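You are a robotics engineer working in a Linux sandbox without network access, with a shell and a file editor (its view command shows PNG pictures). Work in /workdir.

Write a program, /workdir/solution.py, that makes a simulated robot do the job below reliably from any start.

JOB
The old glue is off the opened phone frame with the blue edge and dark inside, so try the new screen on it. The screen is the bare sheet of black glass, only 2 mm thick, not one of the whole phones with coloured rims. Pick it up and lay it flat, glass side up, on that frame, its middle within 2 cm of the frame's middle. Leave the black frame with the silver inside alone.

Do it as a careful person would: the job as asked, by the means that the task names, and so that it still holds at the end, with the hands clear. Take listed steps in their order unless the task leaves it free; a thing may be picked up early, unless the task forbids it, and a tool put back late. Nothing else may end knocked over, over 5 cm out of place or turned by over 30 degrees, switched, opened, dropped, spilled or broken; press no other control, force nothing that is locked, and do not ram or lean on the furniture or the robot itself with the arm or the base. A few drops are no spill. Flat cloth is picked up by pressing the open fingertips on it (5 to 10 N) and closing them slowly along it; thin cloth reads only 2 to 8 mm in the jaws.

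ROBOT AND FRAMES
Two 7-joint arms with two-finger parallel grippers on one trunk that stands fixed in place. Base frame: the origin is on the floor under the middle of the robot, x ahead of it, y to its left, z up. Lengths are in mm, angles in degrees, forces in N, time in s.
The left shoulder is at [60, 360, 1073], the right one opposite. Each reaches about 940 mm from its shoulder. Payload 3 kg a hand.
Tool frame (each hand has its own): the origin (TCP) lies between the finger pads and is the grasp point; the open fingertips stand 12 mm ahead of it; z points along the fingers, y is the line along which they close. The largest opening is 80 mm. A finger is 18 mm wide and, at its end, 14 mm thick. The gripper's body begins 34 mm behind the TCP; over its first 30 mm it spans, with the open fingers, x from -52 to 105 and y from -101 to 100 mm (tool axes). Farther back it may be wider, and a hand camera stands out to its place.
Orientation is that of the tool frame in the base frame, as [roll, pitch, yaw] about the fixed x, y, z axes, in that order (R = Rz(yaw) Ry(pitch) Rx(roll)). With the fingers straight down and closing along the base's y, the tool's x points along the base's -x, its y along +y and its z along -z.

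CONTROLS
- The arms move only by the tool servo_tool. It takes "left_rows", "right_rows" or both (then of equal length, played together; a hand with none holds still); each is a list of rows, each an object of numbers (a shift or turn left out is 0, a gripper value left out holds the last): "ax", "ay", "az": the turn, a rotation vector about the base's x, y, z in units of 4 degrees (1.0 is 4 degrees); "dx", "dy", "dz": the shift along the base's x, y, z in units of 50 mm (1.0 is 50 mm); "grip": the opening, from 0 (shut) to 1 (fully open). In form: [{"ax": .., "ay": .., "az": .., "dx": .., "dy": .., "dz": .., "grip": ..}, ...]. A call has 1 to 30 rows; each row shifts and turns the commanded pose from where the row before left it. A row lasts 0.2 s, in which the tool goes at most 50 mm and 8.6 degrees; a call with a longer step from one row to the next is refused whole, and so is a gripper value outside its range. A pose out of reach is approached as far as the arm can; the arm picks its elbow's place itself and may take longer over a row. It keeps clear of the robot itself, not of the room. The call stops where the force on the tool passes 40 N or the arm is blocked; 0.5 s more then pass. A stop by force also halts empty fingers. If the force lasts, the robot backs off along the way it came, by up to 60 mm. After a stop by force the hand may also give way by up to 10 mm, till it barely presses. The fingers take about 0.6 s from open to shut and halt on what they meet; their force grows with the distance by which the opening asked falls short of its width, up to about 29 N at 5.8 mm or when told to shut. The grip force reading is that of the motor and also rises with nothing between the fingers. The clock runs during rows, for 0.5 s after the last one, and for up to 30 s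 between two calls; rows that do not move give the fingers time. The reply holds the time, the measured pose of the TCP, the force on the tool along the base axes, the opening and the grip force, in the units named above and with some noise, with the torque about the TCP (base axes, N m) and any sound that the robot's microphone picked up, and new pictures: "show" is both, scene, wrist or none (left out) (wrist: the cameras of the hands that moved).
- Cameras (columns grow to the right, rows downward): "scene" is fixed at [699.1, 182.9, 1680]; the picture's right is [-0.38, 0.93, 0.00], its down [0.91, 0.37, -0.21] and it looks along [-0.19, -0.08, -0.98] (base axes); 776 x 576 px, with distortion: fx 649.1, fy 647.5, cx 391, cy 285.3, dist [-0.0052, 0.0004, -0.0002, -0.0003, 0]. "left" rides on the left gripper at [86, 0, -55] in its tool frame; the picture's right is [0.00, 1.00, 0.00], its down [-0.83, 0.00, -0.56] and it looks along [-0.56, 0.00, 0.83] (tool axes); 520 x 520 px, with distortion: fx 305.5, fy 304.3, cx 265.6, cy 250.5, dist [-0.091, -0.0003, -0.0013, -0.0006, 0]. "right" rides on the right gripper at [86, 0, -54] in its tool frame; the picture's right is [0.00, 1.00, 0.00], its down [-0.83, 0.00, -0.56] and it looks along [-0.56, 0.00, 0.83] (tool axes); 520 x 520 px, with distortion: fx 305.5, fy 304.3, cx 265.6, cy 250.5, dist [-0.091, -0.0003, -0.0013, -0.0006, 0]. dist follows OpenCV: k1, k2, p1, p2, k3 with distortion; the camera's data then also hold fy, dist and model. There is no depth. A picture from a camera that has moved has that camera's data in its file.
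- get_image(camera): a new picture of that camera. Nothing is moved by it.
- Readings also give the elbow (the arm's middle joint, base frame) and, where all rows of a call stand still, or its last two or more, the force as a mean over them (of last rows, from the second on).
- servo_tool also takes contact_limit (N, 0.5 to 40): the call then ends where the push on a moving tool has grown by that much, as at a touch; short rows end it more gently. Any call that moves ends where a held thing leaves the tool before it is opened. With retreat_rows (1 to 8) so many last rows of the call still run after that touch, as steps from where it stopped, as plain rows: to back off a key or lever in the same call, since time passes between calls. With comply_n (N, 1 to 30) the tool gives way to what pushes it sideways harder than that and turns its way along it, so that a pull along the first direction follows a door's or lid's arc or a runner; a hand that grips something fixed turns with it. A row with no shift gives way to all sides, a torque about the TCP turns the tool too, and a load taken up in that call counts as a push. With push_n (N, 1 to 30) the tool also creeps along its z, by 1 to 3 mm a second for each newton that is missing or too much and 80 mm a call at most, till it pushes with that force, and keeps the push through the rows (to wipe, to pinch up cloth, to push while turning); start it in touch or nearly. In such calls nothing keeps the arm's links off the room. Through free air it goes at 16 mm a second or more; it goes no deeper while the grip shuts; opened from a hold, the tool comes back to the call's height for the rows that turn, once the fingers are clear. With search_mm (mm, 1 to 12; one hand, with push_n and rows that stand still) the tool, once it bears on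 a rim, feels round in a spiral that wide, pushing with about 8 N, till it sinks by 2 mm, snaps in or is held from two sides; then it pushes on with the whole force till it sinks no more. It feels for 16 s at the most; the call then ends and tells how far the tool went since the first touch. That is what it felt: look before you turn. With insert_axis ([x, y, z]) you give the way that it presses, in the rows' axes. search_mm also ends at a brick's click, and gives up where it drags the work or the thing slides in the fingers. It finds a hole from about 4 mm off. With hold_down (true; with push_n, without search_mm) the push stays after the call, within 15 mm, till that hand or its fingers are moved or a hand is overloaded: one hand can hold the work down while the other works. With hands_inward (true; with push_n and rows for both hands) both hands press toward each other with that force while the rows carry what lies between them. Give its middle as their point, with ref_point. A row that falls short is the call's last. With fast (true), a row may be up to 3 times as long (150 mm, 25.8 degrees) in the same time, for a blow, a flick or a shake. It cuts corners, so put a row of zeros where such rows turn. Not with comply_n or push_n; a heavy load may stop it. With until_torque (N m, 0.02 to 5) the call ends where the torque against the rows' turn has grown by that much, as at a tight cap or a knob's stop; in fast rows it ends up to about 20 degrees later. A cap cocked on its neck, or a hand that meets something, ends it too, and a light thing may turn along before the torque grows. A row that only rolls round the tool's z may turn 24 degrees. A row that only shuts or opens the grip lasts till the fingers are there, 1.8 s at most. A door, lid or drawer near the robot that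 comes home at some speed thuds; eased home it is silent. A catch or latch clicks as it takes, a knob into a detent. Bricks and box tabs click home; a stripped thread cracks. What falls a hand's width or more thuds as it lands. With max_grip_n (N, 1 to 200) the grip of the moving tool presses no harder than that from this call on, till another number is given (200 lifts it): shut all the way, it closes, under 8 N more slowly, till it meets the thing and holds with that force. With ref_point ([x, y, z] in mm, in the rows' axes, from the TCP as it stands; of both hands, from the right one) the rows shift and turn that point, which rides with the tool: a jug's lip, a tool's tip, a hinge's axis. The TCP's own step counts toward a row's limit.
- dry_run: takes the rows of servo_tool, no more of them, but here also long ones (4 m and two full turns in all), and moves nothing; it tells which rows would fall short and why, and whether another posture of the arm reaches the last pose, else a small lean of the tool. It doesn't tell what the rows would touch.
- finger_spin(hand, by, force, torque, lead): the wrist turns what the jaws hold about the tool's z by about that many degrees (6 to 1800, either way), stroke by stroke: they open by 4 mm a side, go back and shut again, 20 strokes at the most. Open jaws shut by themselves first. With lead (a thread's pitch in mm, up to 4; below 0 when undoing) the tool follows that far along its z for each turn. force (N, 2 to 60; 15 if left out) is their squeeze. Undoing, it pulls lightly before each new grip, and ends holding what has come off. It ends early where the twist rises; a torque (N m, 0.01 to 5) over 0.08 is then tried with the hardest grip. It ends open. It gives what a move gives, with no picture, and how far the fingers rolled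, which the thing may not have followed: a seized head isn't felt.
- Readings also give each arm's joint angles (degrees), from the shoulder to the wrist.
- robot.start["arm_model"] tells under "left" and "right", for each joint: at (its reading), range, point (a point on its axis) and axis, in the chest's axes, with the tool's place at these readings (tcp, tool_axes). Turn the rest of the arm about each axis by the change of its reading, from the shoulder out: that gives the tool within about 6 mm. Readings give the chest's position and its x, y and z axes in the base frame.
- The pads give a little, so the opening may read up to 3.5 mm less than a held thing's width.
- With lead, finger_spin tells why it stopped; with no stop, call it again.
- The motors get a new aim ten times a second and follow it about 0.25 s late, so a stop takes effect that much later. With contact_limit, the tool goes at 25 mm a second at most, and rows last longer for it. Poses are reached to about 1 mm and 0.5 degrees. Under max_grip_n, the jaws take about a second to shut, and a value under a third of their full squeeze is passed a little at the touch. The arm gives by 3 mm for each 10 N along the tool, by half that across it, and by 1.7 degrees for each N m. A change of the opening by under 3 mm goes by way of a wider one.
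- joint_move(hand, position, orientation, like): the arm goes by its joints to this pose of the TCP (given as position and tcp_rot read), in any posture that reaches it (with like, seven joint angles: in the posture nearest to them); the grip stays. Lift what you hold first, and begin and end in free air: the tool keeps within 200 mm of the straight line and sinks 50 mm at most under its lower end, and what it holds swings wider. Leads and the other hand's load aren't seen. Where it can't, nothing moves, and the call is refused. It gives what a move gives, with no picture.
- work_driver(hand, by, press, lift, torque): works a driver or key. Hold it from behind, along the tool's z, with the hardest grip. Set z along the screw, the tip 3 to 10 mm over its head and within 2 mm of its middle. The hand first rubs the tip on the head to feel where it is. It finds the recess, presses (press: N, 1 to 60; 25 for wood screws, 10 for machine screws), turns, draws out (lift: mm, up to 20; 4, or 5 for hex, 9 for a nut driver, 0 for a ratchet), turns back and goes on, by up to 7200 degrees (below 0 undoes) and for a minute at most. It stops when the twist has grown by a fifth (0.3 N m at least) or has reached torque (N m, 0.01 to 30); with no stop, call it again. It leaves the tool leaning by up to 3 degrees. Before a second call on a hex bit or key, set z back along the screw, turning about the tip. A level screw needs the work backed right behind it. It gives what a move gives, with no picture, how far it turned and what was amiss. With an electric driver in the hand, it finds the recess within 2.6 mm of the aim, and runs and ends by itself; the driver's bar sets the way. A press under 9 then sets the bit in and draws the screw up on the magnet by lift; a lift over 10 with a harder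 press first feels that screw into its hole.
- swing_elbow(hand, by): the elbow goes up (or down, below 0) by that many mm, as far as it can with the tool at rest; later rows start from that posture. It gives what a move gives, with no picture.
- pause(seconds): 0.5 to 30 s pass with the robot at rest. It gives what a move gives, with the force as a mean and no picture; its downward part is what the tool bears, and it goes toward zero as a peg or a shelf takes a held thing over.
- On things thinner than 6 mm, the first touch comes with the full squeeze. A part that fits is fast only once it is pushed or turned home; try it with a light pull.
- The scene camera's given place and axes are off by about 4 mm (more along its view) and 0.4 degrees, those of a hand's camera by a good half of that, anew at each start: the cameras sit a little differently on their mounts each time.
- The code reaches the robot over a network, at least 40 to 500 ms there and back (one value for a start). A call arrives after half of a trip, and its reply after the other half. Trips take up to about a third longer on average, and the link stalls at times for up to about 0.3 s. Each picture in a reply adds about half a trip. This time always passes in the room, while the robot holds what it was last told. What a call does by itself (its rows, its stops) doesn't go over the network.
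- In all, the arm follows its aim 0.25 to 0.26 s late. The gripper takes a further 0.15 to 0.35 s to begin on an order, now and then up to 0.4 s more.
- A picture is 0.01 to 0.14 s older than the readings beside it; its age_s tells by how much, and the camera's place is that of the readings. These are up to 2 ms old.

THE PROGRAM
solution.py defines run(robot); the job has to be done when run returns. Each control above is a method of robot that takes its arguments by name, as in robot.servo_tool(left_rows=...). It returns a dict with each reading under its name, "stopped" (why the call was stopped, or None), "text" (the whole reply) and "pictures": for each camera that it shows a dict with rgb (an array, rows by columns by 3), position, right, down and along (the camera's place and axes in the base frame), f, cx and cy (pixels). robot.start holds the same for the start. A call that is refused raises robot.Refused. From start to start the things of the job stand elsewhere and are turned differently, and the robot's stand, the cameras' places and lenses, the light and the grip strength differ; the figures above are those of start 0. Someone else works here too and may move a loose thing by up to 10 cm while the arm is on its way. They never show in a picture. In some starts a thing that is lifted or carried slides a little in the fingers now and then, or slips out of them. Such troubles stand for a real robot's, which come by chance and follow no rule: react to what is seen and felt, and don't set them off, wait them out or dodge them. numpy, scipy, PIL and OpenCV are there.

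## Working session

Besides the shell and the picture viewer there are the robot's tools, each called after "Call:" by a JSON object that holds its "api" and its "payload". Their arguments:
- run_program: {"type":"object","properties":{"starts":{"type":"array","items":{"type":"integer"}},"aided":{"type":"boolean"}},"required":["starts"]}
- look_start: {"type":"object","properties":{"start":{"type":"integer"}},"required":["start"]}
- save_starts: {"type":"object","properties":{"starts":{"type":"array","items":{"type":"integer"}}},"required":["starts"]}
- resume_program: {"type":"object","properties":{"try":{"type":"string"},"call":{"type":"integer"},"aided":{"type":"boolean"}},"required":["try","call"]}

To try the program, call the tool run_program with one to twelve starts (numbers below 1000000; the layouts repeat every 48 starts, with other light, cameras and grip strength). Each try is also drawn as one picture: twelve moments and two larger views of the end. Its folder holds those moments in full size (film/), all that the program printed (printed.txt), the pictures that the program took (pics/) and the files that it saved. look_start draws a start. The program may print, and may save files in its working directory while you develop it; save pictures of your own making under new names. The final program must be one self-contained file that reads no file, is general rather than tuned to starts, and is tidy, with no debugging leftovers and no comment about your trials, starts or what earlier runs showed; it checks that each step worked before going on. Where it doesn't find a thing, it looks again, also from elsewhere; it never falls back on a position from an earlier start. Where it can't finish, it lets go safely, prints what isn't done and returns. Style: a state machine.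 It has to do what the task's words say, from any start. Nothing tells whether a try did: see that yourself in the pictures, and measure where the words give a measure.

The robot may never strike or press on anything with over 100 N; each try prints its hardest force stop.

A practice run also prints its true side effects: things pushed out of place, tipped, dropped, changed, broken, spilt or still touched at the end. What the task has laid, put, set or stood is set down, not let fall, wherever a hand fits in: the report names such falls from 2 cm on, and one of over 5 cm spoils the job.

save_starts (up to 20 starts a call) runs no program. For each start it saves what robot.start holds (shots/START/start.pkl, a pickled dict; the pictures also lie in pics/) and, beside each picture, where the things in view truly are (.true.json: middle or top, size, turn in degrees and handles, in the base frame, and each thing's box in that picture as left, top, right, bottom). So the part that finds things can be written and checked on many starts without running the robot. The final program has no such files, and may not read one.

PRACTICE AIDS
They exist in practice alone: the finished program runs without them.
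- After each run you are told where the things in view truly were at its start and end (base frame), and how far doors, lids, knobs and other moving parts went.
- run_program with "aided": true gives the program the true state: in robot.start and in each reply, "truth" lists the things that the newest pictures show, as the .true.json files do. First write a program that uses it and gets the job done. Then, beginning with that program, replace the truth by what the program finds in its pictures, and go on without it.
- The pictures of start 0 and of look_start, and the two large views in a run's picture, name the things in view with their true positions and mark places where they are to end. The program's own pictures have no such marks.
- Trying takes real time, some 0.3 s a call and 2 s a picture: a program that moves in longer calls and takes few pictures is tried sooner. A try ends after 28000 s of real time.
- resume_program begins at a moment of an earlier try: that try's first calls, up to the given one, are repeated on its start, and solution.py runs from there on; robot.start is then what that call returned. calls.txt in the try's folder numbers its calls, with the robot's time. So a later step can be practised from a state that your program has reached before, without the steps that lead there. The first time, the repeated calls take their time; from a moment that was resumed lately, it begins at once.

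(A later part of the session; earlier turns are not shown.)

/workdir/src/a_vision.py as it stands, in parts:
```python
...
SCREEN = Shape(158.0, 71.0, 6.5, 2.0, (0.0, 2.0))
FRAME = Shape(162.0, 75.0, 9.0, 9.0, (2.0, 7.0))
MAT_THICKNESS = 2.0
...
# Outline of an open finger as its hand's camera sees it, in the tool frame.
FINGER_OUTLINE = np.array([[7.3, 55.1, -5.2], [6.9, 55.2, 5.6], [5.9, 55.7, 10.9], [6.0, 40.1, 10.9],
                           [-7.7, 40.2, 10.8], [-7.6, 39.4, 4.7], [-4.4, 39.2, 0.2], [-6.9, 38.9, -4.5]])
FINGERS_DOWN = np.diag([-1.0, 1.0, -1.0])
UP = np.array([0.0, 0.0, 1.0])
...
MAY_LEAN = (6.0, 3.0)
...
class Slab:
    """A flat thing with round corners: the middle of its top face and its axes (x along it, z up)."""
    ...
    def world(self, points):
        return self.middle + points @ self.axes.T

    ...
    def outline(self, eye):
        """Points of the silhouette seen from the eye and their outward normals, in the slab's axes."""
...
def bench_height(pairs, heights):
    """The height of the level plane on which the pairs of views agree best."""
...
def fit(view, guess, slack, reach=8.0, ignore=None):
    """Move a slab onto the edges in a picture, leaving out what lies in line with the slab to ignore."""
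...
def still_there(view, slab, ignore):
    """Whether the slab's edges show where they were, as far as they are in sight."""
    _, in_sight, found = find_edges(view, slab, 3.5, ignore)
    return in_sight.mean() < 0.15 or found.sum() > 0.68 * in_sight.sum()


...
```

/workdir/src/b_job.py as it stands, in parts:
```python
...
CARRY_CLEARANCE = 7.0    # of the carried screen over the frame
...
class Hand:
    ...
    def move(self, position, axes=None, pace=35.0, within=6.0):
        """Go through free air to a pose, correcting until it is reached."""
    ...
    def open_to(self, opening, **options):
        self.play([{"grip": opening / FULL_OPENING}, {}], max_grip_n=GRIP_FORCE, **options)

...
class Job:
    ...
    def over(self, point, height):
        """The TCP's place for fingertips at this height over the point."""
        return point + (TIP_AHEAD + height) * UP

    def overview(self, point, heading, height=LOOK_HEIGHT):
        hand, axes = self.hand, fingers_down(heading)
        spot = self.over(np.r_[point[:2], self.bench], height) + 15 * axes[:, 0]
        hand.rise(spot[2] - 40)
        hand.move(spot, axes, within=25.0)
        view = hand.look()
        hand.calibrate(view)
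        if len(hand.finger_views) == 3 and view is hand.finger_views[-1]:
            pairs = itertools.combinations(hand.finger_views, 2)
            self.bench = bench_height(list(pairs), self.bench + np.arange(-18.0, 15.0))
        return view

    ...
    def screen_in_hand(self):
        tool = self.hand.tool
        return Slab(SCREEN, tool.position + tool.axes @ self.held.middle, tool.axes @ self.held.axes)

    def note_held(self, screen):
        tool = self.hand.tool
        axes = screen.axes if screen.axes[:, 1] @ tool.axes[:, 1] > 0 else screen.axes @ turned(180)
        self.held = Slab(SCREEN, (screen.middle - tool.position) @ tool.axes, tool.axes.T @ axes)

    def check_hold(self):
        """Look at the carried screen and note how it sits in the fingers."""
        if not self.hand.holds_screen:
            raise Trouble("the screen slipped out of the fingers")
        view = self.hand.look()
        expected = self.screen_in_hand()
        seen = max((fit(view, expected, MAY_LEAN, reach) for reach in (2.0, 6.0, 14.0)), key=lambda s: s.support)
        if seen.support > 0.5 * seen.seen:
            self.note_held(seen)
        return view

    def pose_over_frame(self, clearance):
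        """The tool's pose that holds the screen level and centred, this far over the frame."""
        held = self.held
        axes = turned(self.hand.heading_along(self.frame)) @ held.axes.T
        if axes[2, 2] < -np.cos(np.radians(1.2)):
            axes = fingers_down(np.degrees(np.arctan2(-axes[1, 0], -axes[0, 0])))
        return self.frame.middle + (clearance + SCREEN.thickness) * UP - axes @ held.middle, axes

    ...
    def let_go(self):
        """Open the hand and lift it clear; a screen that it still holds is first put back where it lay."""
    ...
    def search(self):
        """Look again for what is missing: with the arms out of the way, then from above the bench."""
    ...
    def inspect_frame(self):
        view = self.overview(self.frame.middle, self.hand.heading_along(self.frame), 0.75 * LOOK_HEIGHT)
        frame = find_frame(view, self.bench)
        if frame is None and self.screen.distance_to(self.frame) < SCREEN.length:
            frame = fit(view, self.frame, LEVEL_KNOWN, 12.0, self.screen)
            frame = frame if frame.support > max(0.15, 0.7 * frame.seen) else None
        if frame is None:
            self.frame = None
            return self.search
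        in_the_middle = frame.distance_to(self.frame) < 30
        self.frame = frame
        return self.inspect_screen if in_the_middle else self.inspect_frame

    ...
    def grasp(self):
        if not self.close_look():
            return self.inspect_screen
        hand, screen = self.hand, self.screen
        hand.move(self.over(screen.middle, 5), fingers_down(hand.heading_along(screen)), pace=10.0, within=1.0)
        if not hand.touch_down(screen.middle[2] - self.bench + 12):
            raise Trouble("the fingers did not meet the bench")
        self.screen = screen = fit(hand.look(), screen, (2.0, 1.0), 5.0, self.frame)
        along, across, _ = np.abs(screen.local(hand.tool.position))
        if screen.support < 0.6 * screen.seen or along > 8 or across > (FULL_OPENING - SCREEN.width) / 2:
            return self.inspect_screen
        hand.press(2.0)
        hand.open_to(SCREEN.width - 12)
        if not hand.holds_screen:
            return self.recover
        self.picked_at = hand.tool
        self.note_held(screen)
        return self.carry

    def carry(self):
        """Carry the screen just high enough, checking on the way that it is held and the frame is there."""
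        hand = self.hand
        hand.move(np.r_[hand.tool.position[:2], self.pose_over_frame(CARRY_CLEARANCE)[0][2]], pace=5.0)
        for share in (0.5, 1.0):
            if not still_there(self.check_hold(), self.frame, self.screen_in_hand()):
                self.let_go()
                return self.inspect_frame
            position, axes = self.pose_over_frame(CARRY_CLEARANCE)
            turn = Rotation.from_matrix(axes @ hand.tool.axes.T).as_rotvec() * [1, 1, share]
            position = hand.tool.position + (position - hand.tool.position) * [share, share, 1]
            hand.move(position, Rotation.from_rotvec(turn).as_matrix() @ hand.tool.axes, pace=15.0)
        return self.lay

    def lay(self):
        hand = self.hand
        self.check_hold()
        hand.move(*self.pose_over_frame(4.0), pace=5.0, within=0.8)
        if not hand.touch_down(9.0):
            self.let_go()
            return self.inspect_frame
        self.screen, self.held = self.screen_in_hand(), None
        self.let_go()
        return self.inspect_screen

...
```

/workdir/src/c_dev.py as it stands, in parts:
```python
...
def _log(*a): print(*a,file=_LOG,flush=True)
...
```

```bash
cd /workdir; ls runs/006_start4; grep -v '^    #' runs/006_start4/log.txt | grep -v looks | cut -c1-190; echo; grep -v '^    #' runs/006_start9/log.txt | sed -n '/inspect_frame/,$p'| cut -c1-190
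```

```text
calls.txt
film
film.png
log.txt
pics
printed.txt
solution.py
views.pkl
START  N[564, 151, 781] h45 t0
STATE survey
  = bench 787.8 S [562.7, 151.5, 776.0] h45.3 t0.0 seen1.00 sup1.00 F [691.2, 85.0, 792.0] h12.3 t0.0 seen1.00 sup1.00 cam [0.0, 0.0, 0.0] shift None
STATE choose_hand
  = bench 787.8 S [562.7, 151.5, 776.0] h45.3 t0.0 seen1.00 sup1.00 F [691.2, 85.0, 792.0] h12.3 t0.0 seen1.00 sup1.00 cam [0.0, 0.0, 0.0] shift None
STATE inspect_frame
  PIC left  N[564, 151, 781] h45 t0 B[692, 83, 786] h12 t0
  = bench 787.8 S [562.7, 151.5, 776.0] h45.3 t0.0 seen1.00 sup1.00 F [692.0, 84.0, 791.9] h12.1 t0.0 seen1.00 sup1.00 cam [1.6, 1.3, 1.9] shift None
STATE inspect_screen
  PIC left  N[564, 151, 781] h45 t0 B[692, 83, 786] h12 t0
    still True 116 116
  = bench 784.8 S [564.2, 151.7, 782.2] h45.1 t0.0 seen1.00 sup0.97 F [692.0, 84.0, 791.9] h12.1 t0.0 seen1.00 sup1.00 cam [1.2, 1.3, 2.0] shift [11.0, 33.0]
STATE make_room
  PIC left  N[558, 220, 781] h47 t0 E[700, 175, 783] h65 t0 B[692, 83, 786] h12 t0
  = bench 784.8 S [568.4, 150.1, 782.2] h43.0 t0.1 seen1.00 sup0.07 F [692.0, 84.0, 791.9] h12.1 t0.0 seen1.00 sup1.00 cam [1.2, 1.3, 2.0] shift [11.0, 33.0]
STATE inspect_screen
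  PIC left  N[558, 220, 781] h47 t0 B[692, 83, 786] h12 t0
  = bench 784.8 S [559.0, 220.5, 782.0] h46.8 t0.0 seen1.00 sup1.00 F [692.0, 84.0, 791.9] h12.1 t0.0 seen1.00 sup1.00 cam [0.9, 1.4, 2.2] shift [11.0, 33.0]
STATE inspect_screen
  PIC left  N[558, 220, 781] h47 t0 B[692, 83, 786] h12 t0
    still True 67 67
  = bench 784.8 S [559.0, 220.8, 782.9] h46.9 t0.0 seen1.00 sup1.00 F [692.0, 84.0, 791.9] h12.1 t0.0 seen1.00 sup1.00 cam [0.9, 1.4, 2.2] shift [11.0, 33.0]
STATE grasp
  PIC left  N[558, 220, 781] h47 t0 E[700, 175, 783] h65 t0
  PIC left  N[558, 220, 781] h47 t0 E[700, 175, 783] h65 t0 B[692, 83, 786] h12 t0
  held [-1.9, 0.8, 9.7] [0.5, 0.0, -0.4] [559.3, 219.9, 782.6] h46.9 t0.5 seen0.93 sup0.91
  = bench 784.8 S [559.3, 219.9, 782.6] h46.9 t0.5 seen0.93 sup0.91 F [692.0, 84.0, 791.9] h12.1 t0.0 seen1.00 sup1.00 cam [0.9, 1.4, 2.2] shift [11.0, 33.0]
STATE carry
  PIC left  N[560, 219, 799] h47 t0 E[700, 175, 783] h65 t0 B[692, 83, 786] h12 t0
  held [-2.0, -0.5, 9.6] [0.3, 0.0, -0.1] [560.9, 219.8, 800.4] h47.2 t0.3 seen0.85 sup0.83
    still True 0 0
  EXC Trouble('the arm was stopped on its way')
STATE recover
  = bench 784.8 S [624.6, 152.8, 799.4] h29.5 t0.3 seen0.00 sup0.00 F [692.0, 84.0, 791.9] h12.1 t0.0 seen1.00 sup1.00 cam [0.9, 1.4, 2.2] shift [11.0, 33.0]
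STATE inspect_screen
  PIC left  N[590, 190, 781] h39 t0 B[692, 83, 786] h12 t0
  = bench 784.8 S [590.9, 190.3, 783.1] h39.2 t0.0 seen1.00 sup1.00 F [692.0, 84.0, 791.9] h12.1 t0.0 seen1.00 sup1.00 cam [0.9, 1.4, 2.2] shift [11.0, 33.0]
STATE inspect_screen
  PIC left  N[590, 190, 781] h39 t0 B[692, 83, 786] h12 t0
    still True 116 116
  = bench 784.8 S [590.8, 190.6, 782.8] h39.2 t0.0 seen1.00 sup1.00 F [692.0, 84.0, 791.9] h12.1 t0.0 seen1.00 sup1.00 cam [0.9, 1.4, 2.2] shift [-4.0, 5.0]
STATE make_room
  PIC left  N[590, 190, 781] h39 t0 B[692, 83, 786] h12 t0
  = bench 784.8 S [586.9, 194.6, 783.1] h39.2 t0.2 seen0.00 sup0.00 F [692.0, 84.0, 791.9] h12.1 t0.0 seen1.00 sup1.00 cam [0.9, 1.4, 2.2] shift [-4.0, 5.0]
STATE inspect_screen
  PIC left  N[586, 193, 781] h39 t0 B[692, 83, 786] h12 t0
    still True 116 116
  = bench 784.8 S [586.9, 194.3, 782.1] h39.2 t0.0 seen1.00 sup1.00 F [692.0, 84.0, 791.9] h12.1 t0.0 seen1.00 sup1.00 cam [0.9, 1.4, 2.2] shift [-4.0, 5.0]
STATE grasp
  PIC left  N[586, 193, 781] h39 t0 B[692, 83, 786] h12 t0
  PIC left  N[586, 193, 781] h39 t0 E[700, 175, 783] h65 t0 B[692, 83, 786] h12 t0
  held [-0.9, -0.8, 9.4] [0.2, 0.1, 0.2] [586.9, 193.6, 782.8] h39.2 t0.3 seen0.91 sup0.91
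  = bench 784.8 S [586.9, 193.6, 782.8] h39.2 t0.3 seen0.91 sup0.91 F [692.0, 84.0, 791.9] h12.1 t0.0 seen1.00 sup1.00 cam [0.9, 1.4, 2.2] shift [-4.0, 5.0]
STATE carry
  EXC Trouble('the arm was stopped on its way')
STATE recover
  = bench 784.8 S [587.1, 192.9, 800.2] h39.3 t0.1 seen0.00 sup0.00 F [692.0, 84.0, 791.9] h12.1 t0.0 seen1.00 sup1.00 cam [0.9, 1.4, 2.2] shift [-4.0, 5.0]
STATE inspect_screen
  PIC left  N[586, 193, 781] h39 t0 B[692, 83, 786] h12 t0
    still True 116 116
  = bench 784.8 S [585.8, 193.8, 782.9] h39.2 t0.0 seen1.00 sup1.00 F [692.0, 84.0, 791.9] h12.1 t0.0 seen1.00 sup1.00 cam [0.9, 1.4, 2.2] shift [-4.0, 5.0]
STATE grasp
  PIC left  N[586, 193, 781] h39 t0 B[692, 83, 786] h12 t0
  PIC left  N[586, 193, 781] h39 t0 E[700, 175, 783] h65 t0 B[692, 83, 786] h12 t0
  held [0.4, -2.2, 9.6] [0.2, 0.1, 0.1] [586.9, 193.1, 782.6] h39.1 t0.2 seen0.95 sup0.92
  = bench 784.8 S [586.9, 193.1, 782.6] h39.1 t0.2 seen0.95 sup0.92 F [692.0, 84.0, 791.9] h12.1 t0.0 seen1.00 sup1.00 cam [0.9, 1.4, 2.2] shift [-4.0, 5.0]
STATE carry
  PIC left  N[584, 194, 798] h39 t0 B[692, 83, 786] h12 t0
  held [0.3, -0.5, 9.6] [0.3, 0.1, 0.1] [585.2, 194.4, 799.9] h39.1 t0.3 seen0.85 sup0.84
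    still True 17 16
  PIC left  N[639, 140, 800] h26 t0 B[692, 83, 786] h12 t0
  held [0.2, -0.4, 9.0] [0.2, 0.1, 0.1] [639.4, 140.0, 802.2] h25.8 t0.3 seen0.86 sup0.76
    still True 30 30
  = bench 784.8 S [586.9, 193.1, 782.6] h39.1 t0.2 seen0.95 sup0.92 F [692.0, 84.0, 791.9] h12.1 t0.0 seen1.00 sup1.00 cam [0.9, 1.4, 2.2] shift [-4.0, 5.0]
STATE lay
  PIC left  N[691, 83, 798] h12 t0 B[692, 83, 786] h12 t0 E[700, 175, 783] h65 t0
  held [2.7, -0.0, 8.8] [0.1, -0.4, -0.0] [689.5, 83.2, 800.0] h11.9 t0.2 seen0.84 sup0.77
  = bench 784.8 S [692.2, 84.4, 793.9] h12.3 t0.7 seen0.00 sup0.00 F [692.0, 84.0, 791.9] h12.1 t0.0 seen1.00 sup1.00 cam [0.9, 1.4, 2.2] shift [-4.0, 5.0]
STATE inspect_screen
  PIC left  N[694, 85, 791] h12 t0 B[692, 83, 786] h12 t0
  = bench 784.8 S [692.2, 84.4, 793.9] h12.3 t0.7 seen0.00 sup0.00 F [692.0, 84.0, 791.9] h12.1 t0.0 seen1.00 sup1.00 cam [0.9, 1.4, 2.2] shift [-4.0, 5.0]
STATE finish
  = bench 784.8 S [692.2, 84.4, 793.9] h12.3 t0.7 seen0.00 sup0.00 F [692.0, 84.0, 791.9] h12.1 t0.0 seen1.00 sup1.00 cam [0.9, 1.4, 2.2] shift [-4.0, 5.0]

STATE inspect_frame
  PIC left  N[633, 250, 781] h45 t0 B[762, 154, 786] h12 t0 E[771, 246, 783] h65 t0
    looks [763.0, 154.6, 792.2] h11.9 t0.0 seen1.00 sup1.00 dark 0.45 lines 0.16 ribs 3.05 blue 0.06 rim 0.26
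    looks [1041.3, 225.1, 808.1] h-51.2 t0.0 seen0.95 sup0.49 dark 0.94 lines 0.00 ribs 0.94 blue -0.03 rim -0.02
    looks [1056.5, 238.4, 809.7] h-51.8 t0.0 seen0.76 sup0.63 dark 0.88 lines 0.00 ribs 1.00 blue -0.01 rim -0.03
  = bench 783.7 S [636.3, 246.0, 780.0] h44.6 t0.0 seen1.00 sup1.00 F [763.0, 154.6, 792.2] h11.9 t0.0 seen1.00 sup1.00 cam [-2.4, -0.4, 3.6] shift None
STATE inspect_screen
  PIC left  N[633, 250, 781] h45 t0 B[762, 154, 786] h12 t0
    looks [633.3, 250.5, 783.1] h45.0 t0.0 seen1.00 sup0.97 dark 0.16 lines 0.00 ribs 1.03 blue -0.05 rim 0.03
    looks [880.5, 346.8, 818.3] h-63.5 t0.0 seen0.66 sup0.63 dark 0.32 lines 0.06 ribs 1.03 blue -0.21 rim 0.05
    still True 116 116
  = bench 784.7 S [633.3, 250.5, 783.1] h45.0 t0.0 seen1.00 sup0.97 F [763.0, 154.6, 792.2] h11.9 t0.0 seen1.00 sup1.00 cam [-2.2, -0.4, 3.6] shift None
STATE grasp
  PIC left  N[663, 251, 781] h45 t0 B[762, 154, 786] h12 t0
  = bench 784.7 S [631.4, 250.6, 784.4] h49.2 t0.2 seen1.00 sup0.05 F [763.0, 154.6, 792.2] h11.9 t0.0 seen1.00 sup1.00 cam [-2.2, -0.4, 3.6] shift None
STATE inspect_screen
  PIC left  N[663, 251, 781] h45 t0 B[762, 154, 786] h12 t0
    looks [663.5, 252.3, 782.2] h44.7 t0.0 seen1.00 sup1.00 dark 0.19 lines 0.00 ribs 1.00 blue -0.03 rim 0.02
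  = bench 784.7 S [663.5, 252.3, 782.2] h44.7 t0.0 seen1.00 sup1.00 F [763.0, 154.6, 792.2] h11.9 t0.0 seen1.00 sup1.00 cam [-2.4, -0.4, 3.6] shift None
STATE inspect_screen
  PIC left  N[663, 251, 781] h45 t0 B[762, 154, 786] h12 t0
    looks [663.5, 252.3, 783.1] h44.7 t0.0 seen1.00 sup1.00 dark 0.16 lines 0.00 ribs 1.03 blue -0.04 rim 0.02
    looks [886.6, 350.0, 817.1] h-63.3 t0.0 seen0.68 sup0.66 dark 0.31 lines 0.05 ribs 1.03 blue -0.21 rim 0.06
    still True 116 116
  = bench 784.7 S [663.5, 252.3, 783.1] h44.7 t0.0 seen1.00 sup1.00 F [763.0, 154.6, 792.2] h11.9 t0.0 seen1.00 sup1.00 cam [-2.4, -0.4, 3.6] shift [-10.0, 10.0]
STATE make_room
  PIC left  N[663, 251, 781] h45 t0 B[762, 154, 786] h12 t0
  = bench 784.7 S [653.3, 261.6, 782.9] h44.7 t0.1 seen0.00 sup0.00 F [763.0, 154.6, 792.2] h11.9 t0.0 seen1.00 sup1.00 cam [-2.4, -0.4, 3.6] shift [-10.0, 10.0]
STATE inspect_screen
  PIC left  N[655, 260, 781] h45 t0 B[762, 154, 786] h12 t0
    looks [655.5, 261.0, 782.7] h44.7 t0.0 seen1.00 sup1.00 dark 0.16 lines 0.00 ribs 1.03 blue -0.04 rim 0.02
    looks [760.1, 151.7, 792.2] h8.9 t0.0 seen0.16 sup0.13 dark 0.50 lines 0.15 ribs 2.49 blue 0.02 rim 0.42
    looks [886.0, 351.2, 816.9] h-63.2 t0.0 seen0.64 sup0.61 dark 0.31 lines 0.05 ribs 1.03 blue -0.19 rim 0.07
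    still True 116 116
  = bench 784.7 S [655.5, 261.0, 782.7] h44.7 t0.0 seen1.00 sup1.00 F [763.0, 154.6, 792.2] h11.9 t0.0 seen1.00 sup1.00 cam [-2.4, -0.4, 3.6] shift [-10.0, 10.0]
STATE grasp
  PIC left  N[655, 260, 781] h45 t0 B[762, 154, 786] h12 t0
  PIC left  N[655, 260, 781] h45 t0 B[762, 154, 786] h12 t0
  held [-0.6, 1.2, 9.5] [0.0, 0.0, 0.1] [655.5, 260.7, 783.0] h44.6 t0.0 seen0.91 sup0.89
  = bench 784.7 S [655.5, 260.7, 783.0] h44.6 t0.0 seen0.91 sup0.89 F [763.0, 154.6, 792.2] h11.9 t0.0 seen1.00 sup1.00 cam [-2.4, -0.4, 3.6] shift [-10.0, 10.0]
STATE carry
  PIC left  N[655, 260, 796] h45 t0 B[762, 154, 786] h12 t0
  held [-0.5, -0.2, 8.9] [0.0, 0.1, -0.1] [655.7, 260.0, 798.4] h44.5 t0.1 seen0.84 sup0.82
    still True 0 0
  PIC left  N[709, 207, 800] h29 t0 B[762, 154, 786] h12 t0
  held [-0.4, 0.1, 9.1] [0.2, -0.0, 0.0] [709.3, 207.3, 802.2] h28.5 t0.5 seen0.86 sup0.75
    still True 28 28
  = bench 784.7 S [655.5, 260.7, 783.0] h44.6 t0.0 seen0.91 sup0.89 F [763.0, 154.6, 792.2] h11.9 t0.0 seen1.00 sup1.00 cam [-2.4, -0.4, 3.6] shift [-10.0, 10.0]
STATE lay
  PIC left  N[763, 154, 800] h12 t0 B[762, 154, 786] h12 t0 E[771, 246, 783] h65 t0
  held [2.3, -0.1, 9.2] [-0.1, -0.4, -0.1] [760.2, 153.0, 802.7] h12.0 t0.9 seen0.84 sup0.77
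  = bench 784.7 S [763.9, 153.0, 793.4] h12.1 t0.5 seen0.00 sup0.00 F [763.0, 154.6, 792.2] h11.9 t0.0 seen1.00 sup1.00 cam [-2.4, -0.4, 3.6] shift [-10.0, 10.0]
STATE inspect_screen
  PIC left  N[766, 153, 791] h12 t0 B[762, 154, 786] h12 t0
  = bench 784.7 S [763.9, 153.0, 793.4] h12.1 t0.5 seen0.00 sup0.00 F [763.0, 154.6, 792.2] h11.9 t0.0 seen1.00 sup1.00 cam [-2.4, -0.4, 3.6] shift [-10.0, 10.0]
STATE finish
  = bench 784.7 S [763.9, 153.0, 793.4] h12.1 t0.5 seen0.00 sup0.00 F [763.0, 154.6, 792.2] h11.9 t0.0 seen1.00 sup1.00 cam [-2.4, -0.4, 3.6] shift [-10.0, 10.0]
```

```bash
cd /workdir; grep -B7 -A5 EXC runs/006_start4/log.txt | grep '#' | cut -c1-260; grep -E 'STATE|PIC|EXC' runs/006_start3/log.txt | cut -c1-45 | tr '\n' ' '
```

```text
    #16 l 5 [] t 35.6 [559.1, 218.7, 810.0] [-180.0, 0.0, -132.7] F [-0.6, 0.3, -0.2] o 70.3 g 17.9 
    #17 l 8 [] t 38.2 [622.6, 152.2, 808.9] [180.0, -0.1, -150.4] F [-0.2, 0.1, -0.6] o 59.5 g 0.0 stopped in row 8 (left hand): the held thing left the tool; the commanded pose is now the 
    #18 l 2 [] t 39.2 [622.6, 152.3, 809.0] [180.0, -0.1, -150.4] F [0.7, 0.3, 0.6] o 59.5 g 0.1 
    #19 l 4 [] t 40.5 [622.1, 152.6, 822.4] [180.0, -0.1, -150.4] F [-1.1, 0.4, 0.2] o 59.5 g 0.1 
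    #20 l 1 [] t 41.3 [621.9, 153.0, 836.4] [180.0, -0.1, -150.4] F [-0.2, -0.4, 0.6] o 59.5 g 0.0 
    #21 l 2 ['max_grip_n'] t 42.5 [621.9, 153.0, 836.7] [180.0, -0.1, -150.4] F [0.0, -0.1, 0.2] o 80.0 g 0.1 
    #41 l 4 ['push_n'] t 75.2 [585.9, 193.0, 792.2] [180.0, 0.0, -141.0] F [0.8, -0.4, 3.1] o 80.0 g 0.1 
    #42 l 2 ['max_grip_n'] t 77.0 [585.7, 193.6, 792.2] [180.0, 0.0, -141.0] F [-1.1, 0.4, 3.6] o 70.3 g 17.3 
    #43 l 5 [] t 79.3 [585.9, 192.9, 809.7] [-179.9, 0.1, -140.9] F [0.1, -0.3, -0.3] o 59.7 g 0.0 stopped in row 5 (left hand): the held thing left the tool; the commanded pose is now the 
    #44 l 2 [] t 80.2 [585.9, 192.9, 809.6] [-179.9, 0.1, -140.9] F [-0.1, 0.1, 0.3] o 59.7 g 0.1 
    #45 l 4 [] t 81.6 [586.5, 192.1, 821.7] [-179.9, 0.1, -140.9] F [0.5, 0.4, -0.1] o 59.7 g 0.1 
    #46 l 1 [] t 82.4 [585.8, 191.8, 836.7] [-179.9, 0.1, -141.0] F [0.0, -0.5, -0.2] o 59.7 g 0.1 
    #47 l 2 ['max_grip_n'] t 83.8 [585.9, 191.8, 836.8] [-179.9, 0.1, -141.0] F [0.1, 0.4, 0.2] o 80.0 g 0.0 
STATE survey STATE choose_hand STATE inspect_frame   PIC left  N[638, 150, 781] h45 t0 B[727, 48 STATE inspect_screen   PIC left  N[638, 150, 781] h45 t0 B[727, 48 STATE make_room   PIC left  N[638, 150, 781] h45 t0 B[727, 48 STATE inspect_screen   PIC left  N[630, 164, 781] h45 t0 B[727, 48 STATE grasp   PIC left  N[630, 164, 781] h45 t0 B[727, 48   EXC Trouble('the fingers did not meet the b STATE recover STATE inspect_screen   PIC left  N[630, 164, 781] h45 t0 B[727, 48 STATE grasp   PIC left  N[630, 164, 781] h45 t0 B[727, 48   PIC left  N[630, 164, 781] h45 t0 B[727, 48 STATE carry   PIC left  N[630, 164, 798] h45 t0 B[727, 48   PIC left  N[679, 106, 798] h29 t0 B[727, 48 STATE lay   PIC left  N[728, 48, 800] h12 t0 B[727, 48, STATE inspect_screen   PIC left  N[731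, 49, 791] h12 t0 B[727, 48, STATE finish 
```

```bash
cd /workdir; grep -B6 -A4 EXC runs/006_start3/log.txt | cut -c1-200; grep -h -A3 contact_limit runs/006_start9/log.txt | grep '#' | cut -c1-170;  grep -h ' r [0-9]' runs/006*/log.txt | cut -c1-170; grep -m1 -B1 'STATE make_room' runs/006_start3/log.txt
```

```text
  = bench 786.1 S [630.0, 164.2, 783.4] h44.8 t0.0 seen1.00 sup1.00 F [727.7, 48.5, 792.2] h11.8 t0.0 seen1.00 sup1.00 cam [-0.5, 3.2, -2.9] shift [-8.0, 16.0]
STATE grasp
    #18 l 5 [] t 39.4 [631.9, 163.9, 820.2] [179.9, 0.1, -134.8] F [-0.3, -0.2, -0.3] o 80.2 g 0.0 
  PIC left  N[630, 164, 781] h45 t0 B[727, 48, 786] h12 t0
    #19 l 4 [] t 40.9 [630.1, 164.5, 800.4] [179.9, -0.4, -135.3] F [0.4, -0.3, 0.4] o 80.2 g 0.0 
    #20 l 8 ['contact_limit'] t 43.0 [629.8, 164.5, 792.5] [-180.0, -0.4, -135.3] F [0.4, -0.3, 0.0] o 80.2 g 0.0 
  EXC Trouble('the fingers did not meet the bench')
STATE recover
    #21 l 2 ['max_grip_n'] t 44.0 [629.8, 164.5, 792.5] [-180.0, -0.4, -135.3] F [-0.5, 0.2, 1.3] o 80.2 g 0.3 
    #22 l 4 [] t 45.4 [629.6, 165.1, 803.6] [179.9, -0.4, -135.3] F [-0.1, 0.5, -0.2] o 80.2 g 0.2 
    #23 l 1 [] t 46.1 [631.0, 165.6, 836.7] [179.9, -0.4, -135.2] F [-0.5, 0.6, -0.8] o 80.2 g 0.1 
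    #12 l 15 ['contact_limit'] t 34.6 [663.6, 251.6, 794.4] [180.0, 0.0, -135.5] F [-0.2, 0.2, 1.3] o 15.8 g 0.0 stopped in row 10 (left hand): the force on the tool chan
    #13 l 4 ['push_n'] t 36.0 [664.5, 251.7, 794.3] [180.0, 0.0, -135.5] F [-0.8, -0.6, 4.9] o 15.8 g 0.1 
    #14 l 6 ['push_n'] t 37.9 [654.3, 260.8, 794.4] [-179.9, 0.0, -135.5] F [0.7, -0.8, 4.3] o 15.8 g 0.0 
    #15 l 4 [] t 39.3 [654.0, 262.1, 804.3] [180.0, 0.0, -135.5] F [-0.5, 0.1, -0.6] o 15.8 g 0.0 
    #23 l 8 ['contact_limit'] t 51.5 [656.4, 260.2, 792.3] [-180.0, 0.0, -135.5] F [-0.1, 1.0, 0.5] o 80.1 g 0.1 stopped in row 8 (left hand): the force on the tool chang
    #24 l 4 ['push_n'] t 53.1 [656.2, 259.3, 792.5] [180.0, 0.1, -135.6] F [1.8, 1.6, 2.4] o 80.1 g 0.0 
    #25 l 2 ['max_grip_n'] t 54.8 [655.9, 259.4, 792.5] [180.0, 0.0, -135.5] F [-1.2, 1.2, 3.9] o 70.3 g 19.3 
    #31 l 8 ['contact_limit'] t 64.8 [766.1, 153.5, 802.6] [179.9, 0.1, -167.8] F [0.1, 0.0, 0.6] o 70.3 g 20.2 stopped in row 6 (left hand): the force on the tool change
    #32 l 2 ['max_grip_n'] t 66.2 [766.2, 153.5, 802.6] [179.9, 0.1, -167.9] F [0.7, -0.2, -0.2] o 80.1 g 0.1 
    #33 l 4 [] t 67.6 [764.7, 154.0, 815.0] [179.9, 0.1, -167.9] F [0.4, 0.6, -0.2] o 80.1 g 0.0 
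    #34 l 1 [] t 68.5 [766.7, 153.7, 838.5] [179.9, 0.1, -167.9] F [0.1, -0.3, 0.9] o 80.1 g 0.0 
    #1 r 4 [] t 6.3 [686.0, -130.6, 986.1] [-180.0, 0.0, 180.0] F [-0.3, -0.6, -0.6] o 79.9 g 0.1 
    #2 r 1 [] t 7.1 [686.0, -130.7, 988.2] [-180.0, 0.0, -179.9] F [0.6, 0.1, 0.7] o 79.9 g 0.0 
    #3 r 10 [] t 9.7 [440.3, -252.5, 1047.9] [179.9, 0.1, 180.0] F [0.2, -0.2, 0.3] o 79.9 g 0.1 
    #1 r 8 [] t 6.9 [439.6, -253.4, 1049.9] [179.9, 0.1, -180.0] F [0.4, 0.8, -0.1] o 79.9 g 0.2 
    #1 r 10 [] t 7.5 [440.4, -254.5, 1049.3] [179.9, 0.1, -180.0] F [-0.1, -0.5, -0.4] o 80.2 g 0.0 
  = bench 786.1 S [637.6, 150.5, 782.8] h44.8 t0.0 seen1.00 sup1.00 F [727.7, 48.5, 792.2] h11.8 t0.0 seen1.00 sup1.00 cam [-0.6, 3.2, -2.8] shift [-8.0, 16.0]
STATE make_room
```

```bash
cd /workdir; cat > my/ed.py <<'E'
def sub(path,*pairs):
    s=open(path).read()
    for a,b in zip(pairs[::2],pairs[1::2]):
        assert s.count(a)==1,(s.count(a),a)
        s=s.replace(a,b)
    open(path,'w').write(s)
def between(path,a,b,new):
    s=open(path).read(); i=s.index(a); j=s.index(b,i+1)
    open(path,'w').write(s[:i]+new+s[j:])
V='/workdir/src/a_vision.py';J='/workdir/src/b_job.py'
E
python3 - <<'E'
import sys; sys.path.insert(0,'my')
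from ed import *
between(V,'FINGER_OUTLINE =','FINGERS_DOWN','''FINGER_OUTLINE = np.array([[7.3, 55.1, -4.5], [6.9, 55.2, 6.3], [5.9, 55.7, 11.6], [6.0, 40.1, 11.6],
                           [-7.7, 40.2, 11.5], [-7.6, 39.4, 5.4], [-4.4, 39.2, 0.9], [-6.9, 38.9, -3.8]]) + [0.5, 0, 0]
''')
sub(J,'''        if len(hand.finger_views) == 3 and view is hand.finger_views[-1]:
            pairs = itertools.combinations(hand.finger_views, 2)
            self.bench = bench_height(list(pairs), self.bench + np.arange(-18.0, 15.0))
''','',
'''        self.frame = frame
        return self.inspect_screen if''','''        self.frame, self.bench = frame, frame.middle[2] - FRAME.thickness - MAT_THICKNESS
        return self.inspect_screen if''',
'''        seen = max((fit(view, expected, MAY_LEAN, reach) for reach in (2.0, 6.0, 14.0)), key=lambda s: s.support)
        if seen.support > 0.5 * seen.seen:
            self.note_held(seen)
''','''        fits = [fit(view, expected, MAY_LEAN, reach, self.frame) for reach in (2.0, 6.0, 14.0)]
        seen = max(fits, key=lambda slab: slab.support)
        corners = expected.outline(view.eye)[0]
        has_slid = np.linalg.norm(seen.world(corners) - expected.world(corners), axis=1).max() > 2.5
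        if has_slid and seen.support > 0.6 * seen.seen:
            self.note_held(seen)
''',
'''        self.note_held(screen)
        return self.carry
''','''        centred = screen.middle - hand.tool.axes[:, 1] * ((screen.middle - hand.tool.position) @ hand.tool.axes[:, 1])
        self.note_held(Slab(SCREEN, centred, screen.axes))
        return self.carry
''')
between(J,'    def carry(','    def lay(','''    def carry(self):
        """Lift the screen just high enough, check that it is held and the frame is there, and take it over."""
        hand = self.hand
        hand.move(np.r_[hand.tool.position[:2], self.pose_over_frame(CARRY_CLEARANCE)[0][2]], pace=7.0)
        if not still_there(self.check_hold(), self.frame, self.screen_in_hand()):
            self.let_go()
            return self.inspect_frame
        position, axes = self.pose_over_frame(CARRY_CLEARANCE)
        if self.screen_in_hand().tilt > 2 or position[2] > hand.tool.position[2] + 2:
            level = Rotation.align_vectors(UP, self.screen_in_hand().axes[:, 2])[0].as_matrix()
            hand.move(np.r_[hand.tool.position[:2], position[2]], level @ hand.tool.axes, pace=7.0)
        hand.move(position, axes, pace=20.0)
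        return self.lay

''')
E
cat > src/d_drop.py <<'E'
def _pre(job):
    rng=np.random.default_rng(); todo=list(rng.permutation(DROPS)[:NDROP]+rng.uniform(-6,6,NDROP)); carry=job.carry
    def c():
        if not todo: return carry()
        left=todo.pop(); h=job.hand; _log('STATE TESTDROP at',round(left))
        h.move(np.r_[h.tool.position[:2], job.pose_over_frame(CARRY_CLEARANCE)[0][2]], pace=7.0)
        p,a=job.pose_over_frame(CARRY_CLEARANCE); sh=1-left/np.linalg.norm(p-h.tool.position)
        t=Rotation.from_matrix(a@h.tool.axes.T).as_rotvec()*sh
        h.move(h.tool.position+(p-h.tool.position)*sh,Rotation.from_rotvec(t).as_matrix()@h.tool.axes,pace=20.)
        h.open_to(80); h.move(p,a,pace=20.)
        return job.recover
    job.carry=c
E
cat > my/sum.py <<'E'
import sys,re
for f in sys.argv[1:]:
    print('##',f); out=[];last=''
    for l in open(f+'/log.txt'):
        if l.startswith('STATE'): out.append('\n'*('TESTDROP' in l or 'recover' in l)+l[6:].strip().replace('inspect_','i'))
        elif 'EXC' in l: out.append(l.strip()[4:60])
        elif 'left the tool' in l: out.append('SLIP')
        elif l.startswith('  held') and out[-1]!='grasp' and 'grasp' not in out[-3:]: out.append(l.strip()[:45])
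        elif 'PIC' in l:
            m=re.search(r'N\[.*?t\d+',l)
            if m and m[0]!=last: last=m[0]; out.append('<'+last.replace(', ',',')[1:]+'>')
    print(' '.join(out[2:]))
E
(cat src/a_vision.py src/b_job.py src/c_dev.py src/d_drop.py; echo "DROPS=[100,85,70,55];NDROP=2") > solution.py
```

```text
(no output)
```

Call:
{"api": "run_program", "payload": {"starts": [5,12,17,23], "aided": true}}

```text
start 5: the program ran to its end; ended at 240 s after 138 calls; force stops 0; side effects: none; picture: runs/007_start5/film.png
truly, at the start (base frame, mm): new phone screen middle [629.0, 226.0, 781.0], turned -45.0 degrees; blue phone frame screen seat top [727.0, 119.0, 789.0], turned -78.0 degrees; cleaning toothbrush middle [573.0, 386.0, 786.0], turned -11.0 degrees; vibration motor middle [602.0, 424.0, 782.0], turned -45.0 degrees; grey screwdriver swivel top middle [540.0, 279.0, 789.0], turned to -0.0 degrees (shut 0.0, open 360.0); SIM card middle [623.0, 415.0, 781.0], turned -45.0 degrees; silver precision screwdriver middle [477.0, 422.0, 786.0], turned -103.0 degrees; grey precision screwdriver middle [482.0, 289.0, 787.0], turned 170.0 degrees; charging board middle [613.0, 449.0, 782.0], turned -45.0 degrees; flex tab middle [489.0, 447.0, 780.0], turned -45.0 degrees; pink rubber band middle [592.0, 480.0, 785.0]; dirty cleaning rag middle [562.0, 482.0, 782.0], its own corners [[508.0, 552.0, 780.0], [545.0, 397.0, 780.0], [578.0, 404.0, 783.0], [539.0, 556.0, 781.0]], 71% lying open; stretched orange rubber band middle [662.0, 439.0, 788.0]; pink rubber band middle [590.0, 485.0, 783.0]; phone back cover middle [619.0, 472.0, 781.0], turned -20.0 degrees; silver screwdriver swivel top middle [493.0, 489.0, 789.0], turned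 to -0.0 degrees (shut 0.0, open 360.0)
truly, at the end (base frame, mm): new phone screen middle [726.0, 119.0, 791.0], turned -78.0 degrees; blue phone frame screen seat top [727.0, 119.0, 789.0], turned -78.0 degrees; blue phone frame middle [727.0, 119.0, 786.0], turned -78.0 degrees; work mat middle [744.0, 120.0, 781.0], turned -45.0 degrees; glue remover power button middle [795.0, 59.0, 807.0], slid to -0.0 (shut 0.0, open 2.0); glue remover speed button middle [767.0, 28.0, 807.0], slid to -0.0 (shut 0.0, open 2.0); electric glue remover middle [773.0, 35.0, 794.0], turned 48.0 degrees; glue remover rod middle [842.0, 111.0, 794.0], turned to 0.0 degrees (shut 0.0, open 360.0); tweezers spring leg middle [807.0, 247.0, 785.0], turned to -0.0 degrees (shut 0.0, open 3.0); steel tweezers middle [806.0, 250.0, 781.0], turned -74.0 degrees; red rubber band middle [917.0, 106.0, 781.0]; peeled screen film middle [901.0, 34.0, 780.0], its own corners [[816.0, 14.0, 780.0], [856.0, -38.0, 780.0], [992.0, 52.0, 780.0], [944.0, 105.0, 781.0]], 100% lying open; orange rubber band middle [755.0, 324.0, 781.0]; orange rubber band middle [728.0, 334.0, 782.0]; green rubber band middle [735.0, 349.0, 784.0]; grey screwdriver swivel top middle [540.0, 279.0, 789.0], turned to -0.0 degrees (shut 0.0, open 360.0)
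truly, parts that move: grey screwdriver swivel top turns from 0 (shut) to 360 (open) degrees: -0 at the start, -0 to -0 on the way, -0 at the end; silver screwdriver swivel top turns from 0 (shut) to 360 (open) degrees: -0 at the start, -0 to -0 on the way, -0 at the end; glue remover power button slides from 0 (shut) to 2 (open) mm: -0 at the start, -0 to -0 on the way, -0 at the end; glue remover speed button slides from 0 (shut) to 2 (open) mm: -0 at the start, -0 to -0 on the way, -0 at the end; glue remover rod turns from 0 (shut) to 360 (open) degrees: 0 at the start, 0 to 0 on the way, 0 at the end; tweezers spring leg turns from 0 (shut) to 3 (open) degrees: -0 at the start, -0 to -0 on the way, -0 at the end
Done: the screen lies flat on the frame with the blue edge.

start 12: the program ran to its end; ended at 235 s after 135 calls; force stops 0; side effects: none; picture: runs/007_start12/film.png
truly, at the start (base frame, mm): new phone screen middle [593.0, 211.0, 781.0], turned -45.0 degrees; blue phone frame screen seat top [727.0, 119.0, 789.0], turned -78.0 degrees; grey precision screwdriver middle [482.0, 289.0, 787.0], turned 170.0 degrees; grey screwdriver swivel top middle [540.0, 279.0, 789.0], turned to -0.0 degrees (shut 0.0, open 360.0); silver precision screwdriver middle [477.0, 422.0, 786.0], turned -103.0 degrees; glue remover speed button middle [768.0, 28.0, 807.0], slid to -0.0 (shut 0.0, open 2.0); cleaning toothbrush middle [573.0, 386.0, 786.0], turned -11.0 degrees; electric glue remover middle [773.0, 34.0, 794.0], turned 48.0 degrees; screen glue tube middle [460.0, 483.0, 790.0], turned -93.0 degrees; silver screwdriver swivel top middle [493.0, 489.0, 789.0], turned to -0.0 degrees (shut 0.0, open 360.0); glue remover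 power button middle [795.0, 59.0, 807.0], slid to -0.0 (shut 0.0, open 2.0); SIM card middle [623.0, 415.0, 781.0], turned -45.0 degrees; dirty cleaning rag middle [562.0, 482.0, 782.0], its own corners [[508.0, 552.0, 780.0], [545.0, 397.0, 780.0], [578.0, 404.0, 783.0], [539.0, 556.0, 781.0]], 71% lying open; charging board middle [613.0, 449.0, 782.0], turned -45.0 degrees; phone middle [343.0, 499.0, 784.0], turned -37.0 degrees; blue phone frame middle [727.0, 119.0, 786.0], turned -78.0 degrees
truly, at the end (base frame, mm): new phone screen middle [727.0, 119.0, 791.0], turned -78.0 degrees; blue phone frame screen seat top [726.0, 119.0, 789.0], turned -78.0 degrees; blue phone frame middle [726.0, 119.0, 786.0], turned -78.0 degrees; work mat middle [744.0, 120.0, 781.0], turned -45.0 degrees; glue remover power button middle [795.0, 59.0, 807.0], slid to -0.0 (shut 0.0, open 2.0); glue remover speed button middle [767.0, 28.0, 807.0], slid to -0.0 (shut 0.0, open 2.0); electric glue remover middle [773.0, 35.0, 794.0], turned 48.0 degrees; glue remover rod middle [842.0, 111.0, 794.0], turned to 0.0 degrees (shut 0.0, open 360.0); tweezers spring leg middle [807.0, 247.0, 785.0], turned to -0.0 degrees (shut 0.0, open 3.0); steel tweezers middle [806.0, 250.0, 781.0], turned -74.0 degrees; red rubber band middle [917.0, 106.0, 781.0]; peeled screen film middle [901.0, 34.0, 780.0], its own corners [[816.0, 14.0, 780.0], [856.0, -38.0, 780.0], [992.0, 52.0, 780.0], [944.0, 105.0, 781.0]], 100% lying open; orange rubber band middle [755.0, 324.0, 781.0]; orange rubber band middle [728.0, 334.0, 782.0]; green rubber band middle [735.0, 349.0, 784.0]; pink rubber band middle [732.0, 361.0, 781.0]
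truly, parts that move: grey screwdriver swivel top turns from 0 (shut) to 360 (open) degrees: -0 at the start, -0 to -0 on the way, -0 at the end; glue remover speed button slides from 0 (shut) to 2 (open) mm: -0 at the start, -0 to -0 on the way, -0 at the end; silver screwdriver swivel top turns from 0 (shut) to 360 (open) degrees: -0 at the start, -0 to -0 on the way, -0 at the end; glue remover power button slides from 0 (shut) to 2 (open) mm: -0 at the start, -0 to -0 on the way, -0 at the end; glue remover rod turns from 0 (shut) to 360 (open) degrees: 0 at the start, 0 to 0 on the way, 0 at the end; tweezers spring leg turns from 0 (shut) to 3 (open) degrees: -0 at the start, -0 to -0 on the way, -0 at the end
Done: the screen lies flat on the frame with the blue edge.

start 17: the program ran to its end; ended at 242 s after 150 calls; force stops 1, the hardest at 40 N; side effects: none; picture: runs/007_start17/film.png
truly, at the start (base frame, mm): new phone screen middle [625.0, 242.0, 781.0], turned -45.0 degrees; blue phone frame screen seat top [727.0, 119.0, 789.0], turned -78.0 degrees; silver precision screwdriver middle [477.0, 422.0, 786.0], turned -103.0 degrees; silver screwdriver swivel top middle [493.0, 489.0, 789.0], turned to -0.0 degrees (shut 0.0, open 360.0); screen glue tube middle [460.0, 483.0, 790.0], turned -93.0 degrees; cleaning toothbrush middle [573.0, 386.0, 786.0], turned -11.0 degrees; dirty cleaning rag middle [562.0, 482.0, 782.0], its own corners [[508.0, 552.0, 780.0], [545.0, 397.0, 780.0], [578.0, 404.0, 783.0], [539.0, 556.0, 781.0]], 71% lying open; pink rubber band middle [592.0, 480.0, 785.0]; vibration motor middle [602.0, 424.0, 782.0], turned -45.0 degrees; pink rubber band middle [590.0, 485.0, 783.0];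 charging board middle [613.0, 449.0, 782.0], turned -45.0 degrees; SIM card middle [623.0, 415.0, 781.0], turned -45.0 degrees; phone back cover middle [619.0, 472.0, 781.0], turned -20.0 degrees; grey precision screwdriver middle [482.0, 289.0, 787.0], turned 170.0 degrees; grey screwdriver swivel top middle [540.0, 279.0, 789.0], turned to -0.0 degrees (shut 0.0, open 360.0); stretched orange rubber band middle [662.0, 439.0, 788.0]
truly, at the end (base frame, mm): new phone screen middle [728.0, 118.0, 791.0], turned -78.0 degrees; blue phone frame screen seat top [726.0, 119.0, 789.0], turned -78.0 degrees; blue phone frame middle [726.0, 119.0, 786.0], turned -78.0 degrees; work mat middle [744.0, 120.0, 781.0], turned -45.0 degrees; glue remover power button middle [795.0, 59.0, 807.0], slid to -0.0 (shut 0.0, open 2.0); glue remover speed button middle [767.0, 28.0, 807.0], slid to -0.0 (shut 0.0, open 2.0); electric glue remover middle [773.0, 35.0, 794.0], turned 48.0 degrees; glue remover rod middle [842.0, 111.0, 794.0], turned to -0.0 degrees (shut 0.0, open 360.0); tweezers spring leg middle [807.0, 247.0, 785.0], turned to -0.0 degrees (shut 0.0, open 3.0); steel tweezers middle [806.0, 250.0, 781.0], turned -74.0 degrees; red rubber band middle [917.0, 106.0, 781.0]; peeled screen film middle [901.0, 34.0, 780.0], its own corners [[816.0, 14.0, 780.0], [856.0, -38.0, 780.0], [992.0, 52.0, 780.0], [944.0, 105.0, 781.0]], 100% lying open; orange rubber band middle [755.0, 324.0, 781.0]; orange rubber band middle [728.0, 334.0, 782.0]; green rubber band middle [735.0, 349.0, 784.0]; grey screwdriver swivel top middle [540.0, 279.0, 789.0], turned to -0.0 degrees (shut 0.0, open 360.0)
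truly, parts that move: silver screwdriver swivel top turns from 0 (shut) to 360 (open) degrees: -0 at the start, -0 to -0 on the way, -0 at the end; grey screwdriver swivel top turns from 0 (shut) to 360 (open) degrees: -0 at the start, -0 to -0 on the way, -0 at the end; glue remover power button slides from 0 (shut) to 2 (open) mm: -0 at the start, -0 to -0 on the way, -0 at the end; glue remover speed button slides from 0 (shut) to 2 (open) mm: -0 at the start, -0 to -0 on the way, -0 at the end; glue remover rod turns from 0 (shut) to 360 (open) degrees: 0 at the start, 0 to 0 on the way, -0 at the end; tweezers spring leg turns from 0 (shut) to 3 (open) degrees: -0 at the start, -0 to -0 on the way, -0 at the end
Done: the screen lies flat on the frame with the blue edge.

start 23: the program ran to its end; ended at 165 s after 108 calls; force stops 0; side effects: none; picture: runs/007_start23/film.png
truly, at the start (base frame, mm): new phone screen middle [597.0, 218.0, 781.0], turned -45.0 degrees; blue phone frame screen seat top [727.0, 119.0, 789.0], turned -78.0 degrees; silver precision screwdriver middle [477.0, 423.0, 786.0], turned -103.0 degrees; grey precision screwdriver middle [481.0, 289.0, 787.0], turned 170.0 degrees; screen glue tube middle [460.0, 483.0, 790.0], turned -93.0 degrees; flex tab middle [489.0, 448.0, 780.0], turned -45.0 degrees; glue remover speed button middle [768.0, 28.0, 807.0], slid to -0.0 (shut 0.0, open 2.0); phone middle [343.0, 499.0, 784.0], turned -37.0 degrees; silver screwdriver swivel top middle [492.0, 489.0, 789.0], turned to -0.0 degrees (shut 0.0, open 360.0); grey screwdriver swivel top middle [540.0, 279.0, 789.0], turned to -0.0 degrees (shut 0.0, open 360.0); electric glue remover middle [773.0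, 35.0, 794.0], turned 48.0 degrees; cleaning toothbrush middle [573.0, 386.0, 786.0], turned -11.0 degrees; screen heater dial middle [391.0, 581.0, 810.0], turned to 0.0 degrees (shut 0.0, open 180.0); glue remover power button middle [795.0, 59.0, 807.0], slid to -0.0 (shut 0.0, open 2.0); dirty cleaning rag middle [562.0, 482.0, 782.0], its own corners [[508.0, 552.0, 780.0], [545.0, 397.0, 780.0], [578.0, 404.0, 783.0], [539.0, 557.0, 781.0]], 71% lying open; vibration motor middle [602.0, 424.0, 782.0], turned -45.0 degrees
truly, at the end (base frame, mm): new phone screen middle [728.0, 118.0, 791.0], turned -78.0 degrees; blue phone frame screen seat top [727.0, 119.0, 789.0], turned -78.0 degrees; blue phone frame middle [727.0, 119.0, 786.0], turned -78.0 degrees; work mat middle [745.0, 120.0, 781.0], turned -45.0 degrees; glue remover power button middle [795.0, 59.0, 807.0], slid to -0.0 (shut 0.0, open 2.0); glue remover speed button middle [767.0, 29.0, 807.0], slid to -0.0 (shut 0.0, open 2.0); electric glue remover middle [773.0, 35.0, 794.0], turned 48.0 degrees; glue remover rod middle [842.0, 111.0, 794.0], turned to 0.0 degrees (shut 0.0, open 360.0); tweezers spring leg middle [807.0, 247.0, 785.0], turned to -0.0 degrees (shut 0.0, open 3.0); steel tweezers middle [806.0, 251.0, 781.0], turned -74.0 degrees; red rubber band middle [917.0, 106.0, 781.0]; peeled screen film middle [901.0, 34.0, 780.0], its own corners [[816.0, 14.0, 780.0], [856.0, -38.0, 780.0], [992.0, 52.0, 780.0], [944.0, 105.0, 781.0]], 100% lying open; orange rubber band middle [755.0, 324.0, 781.0]; orange rubber band middle [728.0, 335.0, 782.0]; green rubber band middle [735.0, 349.0, 784.0]; grey screwdriver swivel top middle [540.0, 279.0, 789.0], turned to -0.0 degrees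 (shut 0.0, open 360.0)
truly, parts that move: glue remover speed button slides from 0 (shut) to 2 (open) mm: -0 at the start, -0 to -0 on the way, -0 at the end; silver screwdriver swivel top turns from 0 (shut) to 360 (open) degrees: -0 at the start, -0 to -0 on the way, -0 at the end; grey screwdriver swivel top turns from 0 (shut) to 360 (open) degrees: -0 at the start, -0 to -0 on the way, -0 at the end; screen heater dial turns from 0 (shut) to 180 (open) degrees: 0 at the start, 0 to 0 on the way, 0 at the end; glue remover power button slides from 0 (shut) to 2 (open) mm: -0 at the start, -0 to -0 on the way, -0 at the end; glue remover rod turns from 0 (shut) to 360 (open) degrees: 0 at the start, 0 to 0 on the way, 0 at the end; tweezers spring leg turns from 0 (shut) to 3 (open) degrees: -0 at the start, -0 to -0 on the way, -0 at the end
Done: the screen lies flat on the frame with the blue edge.
```

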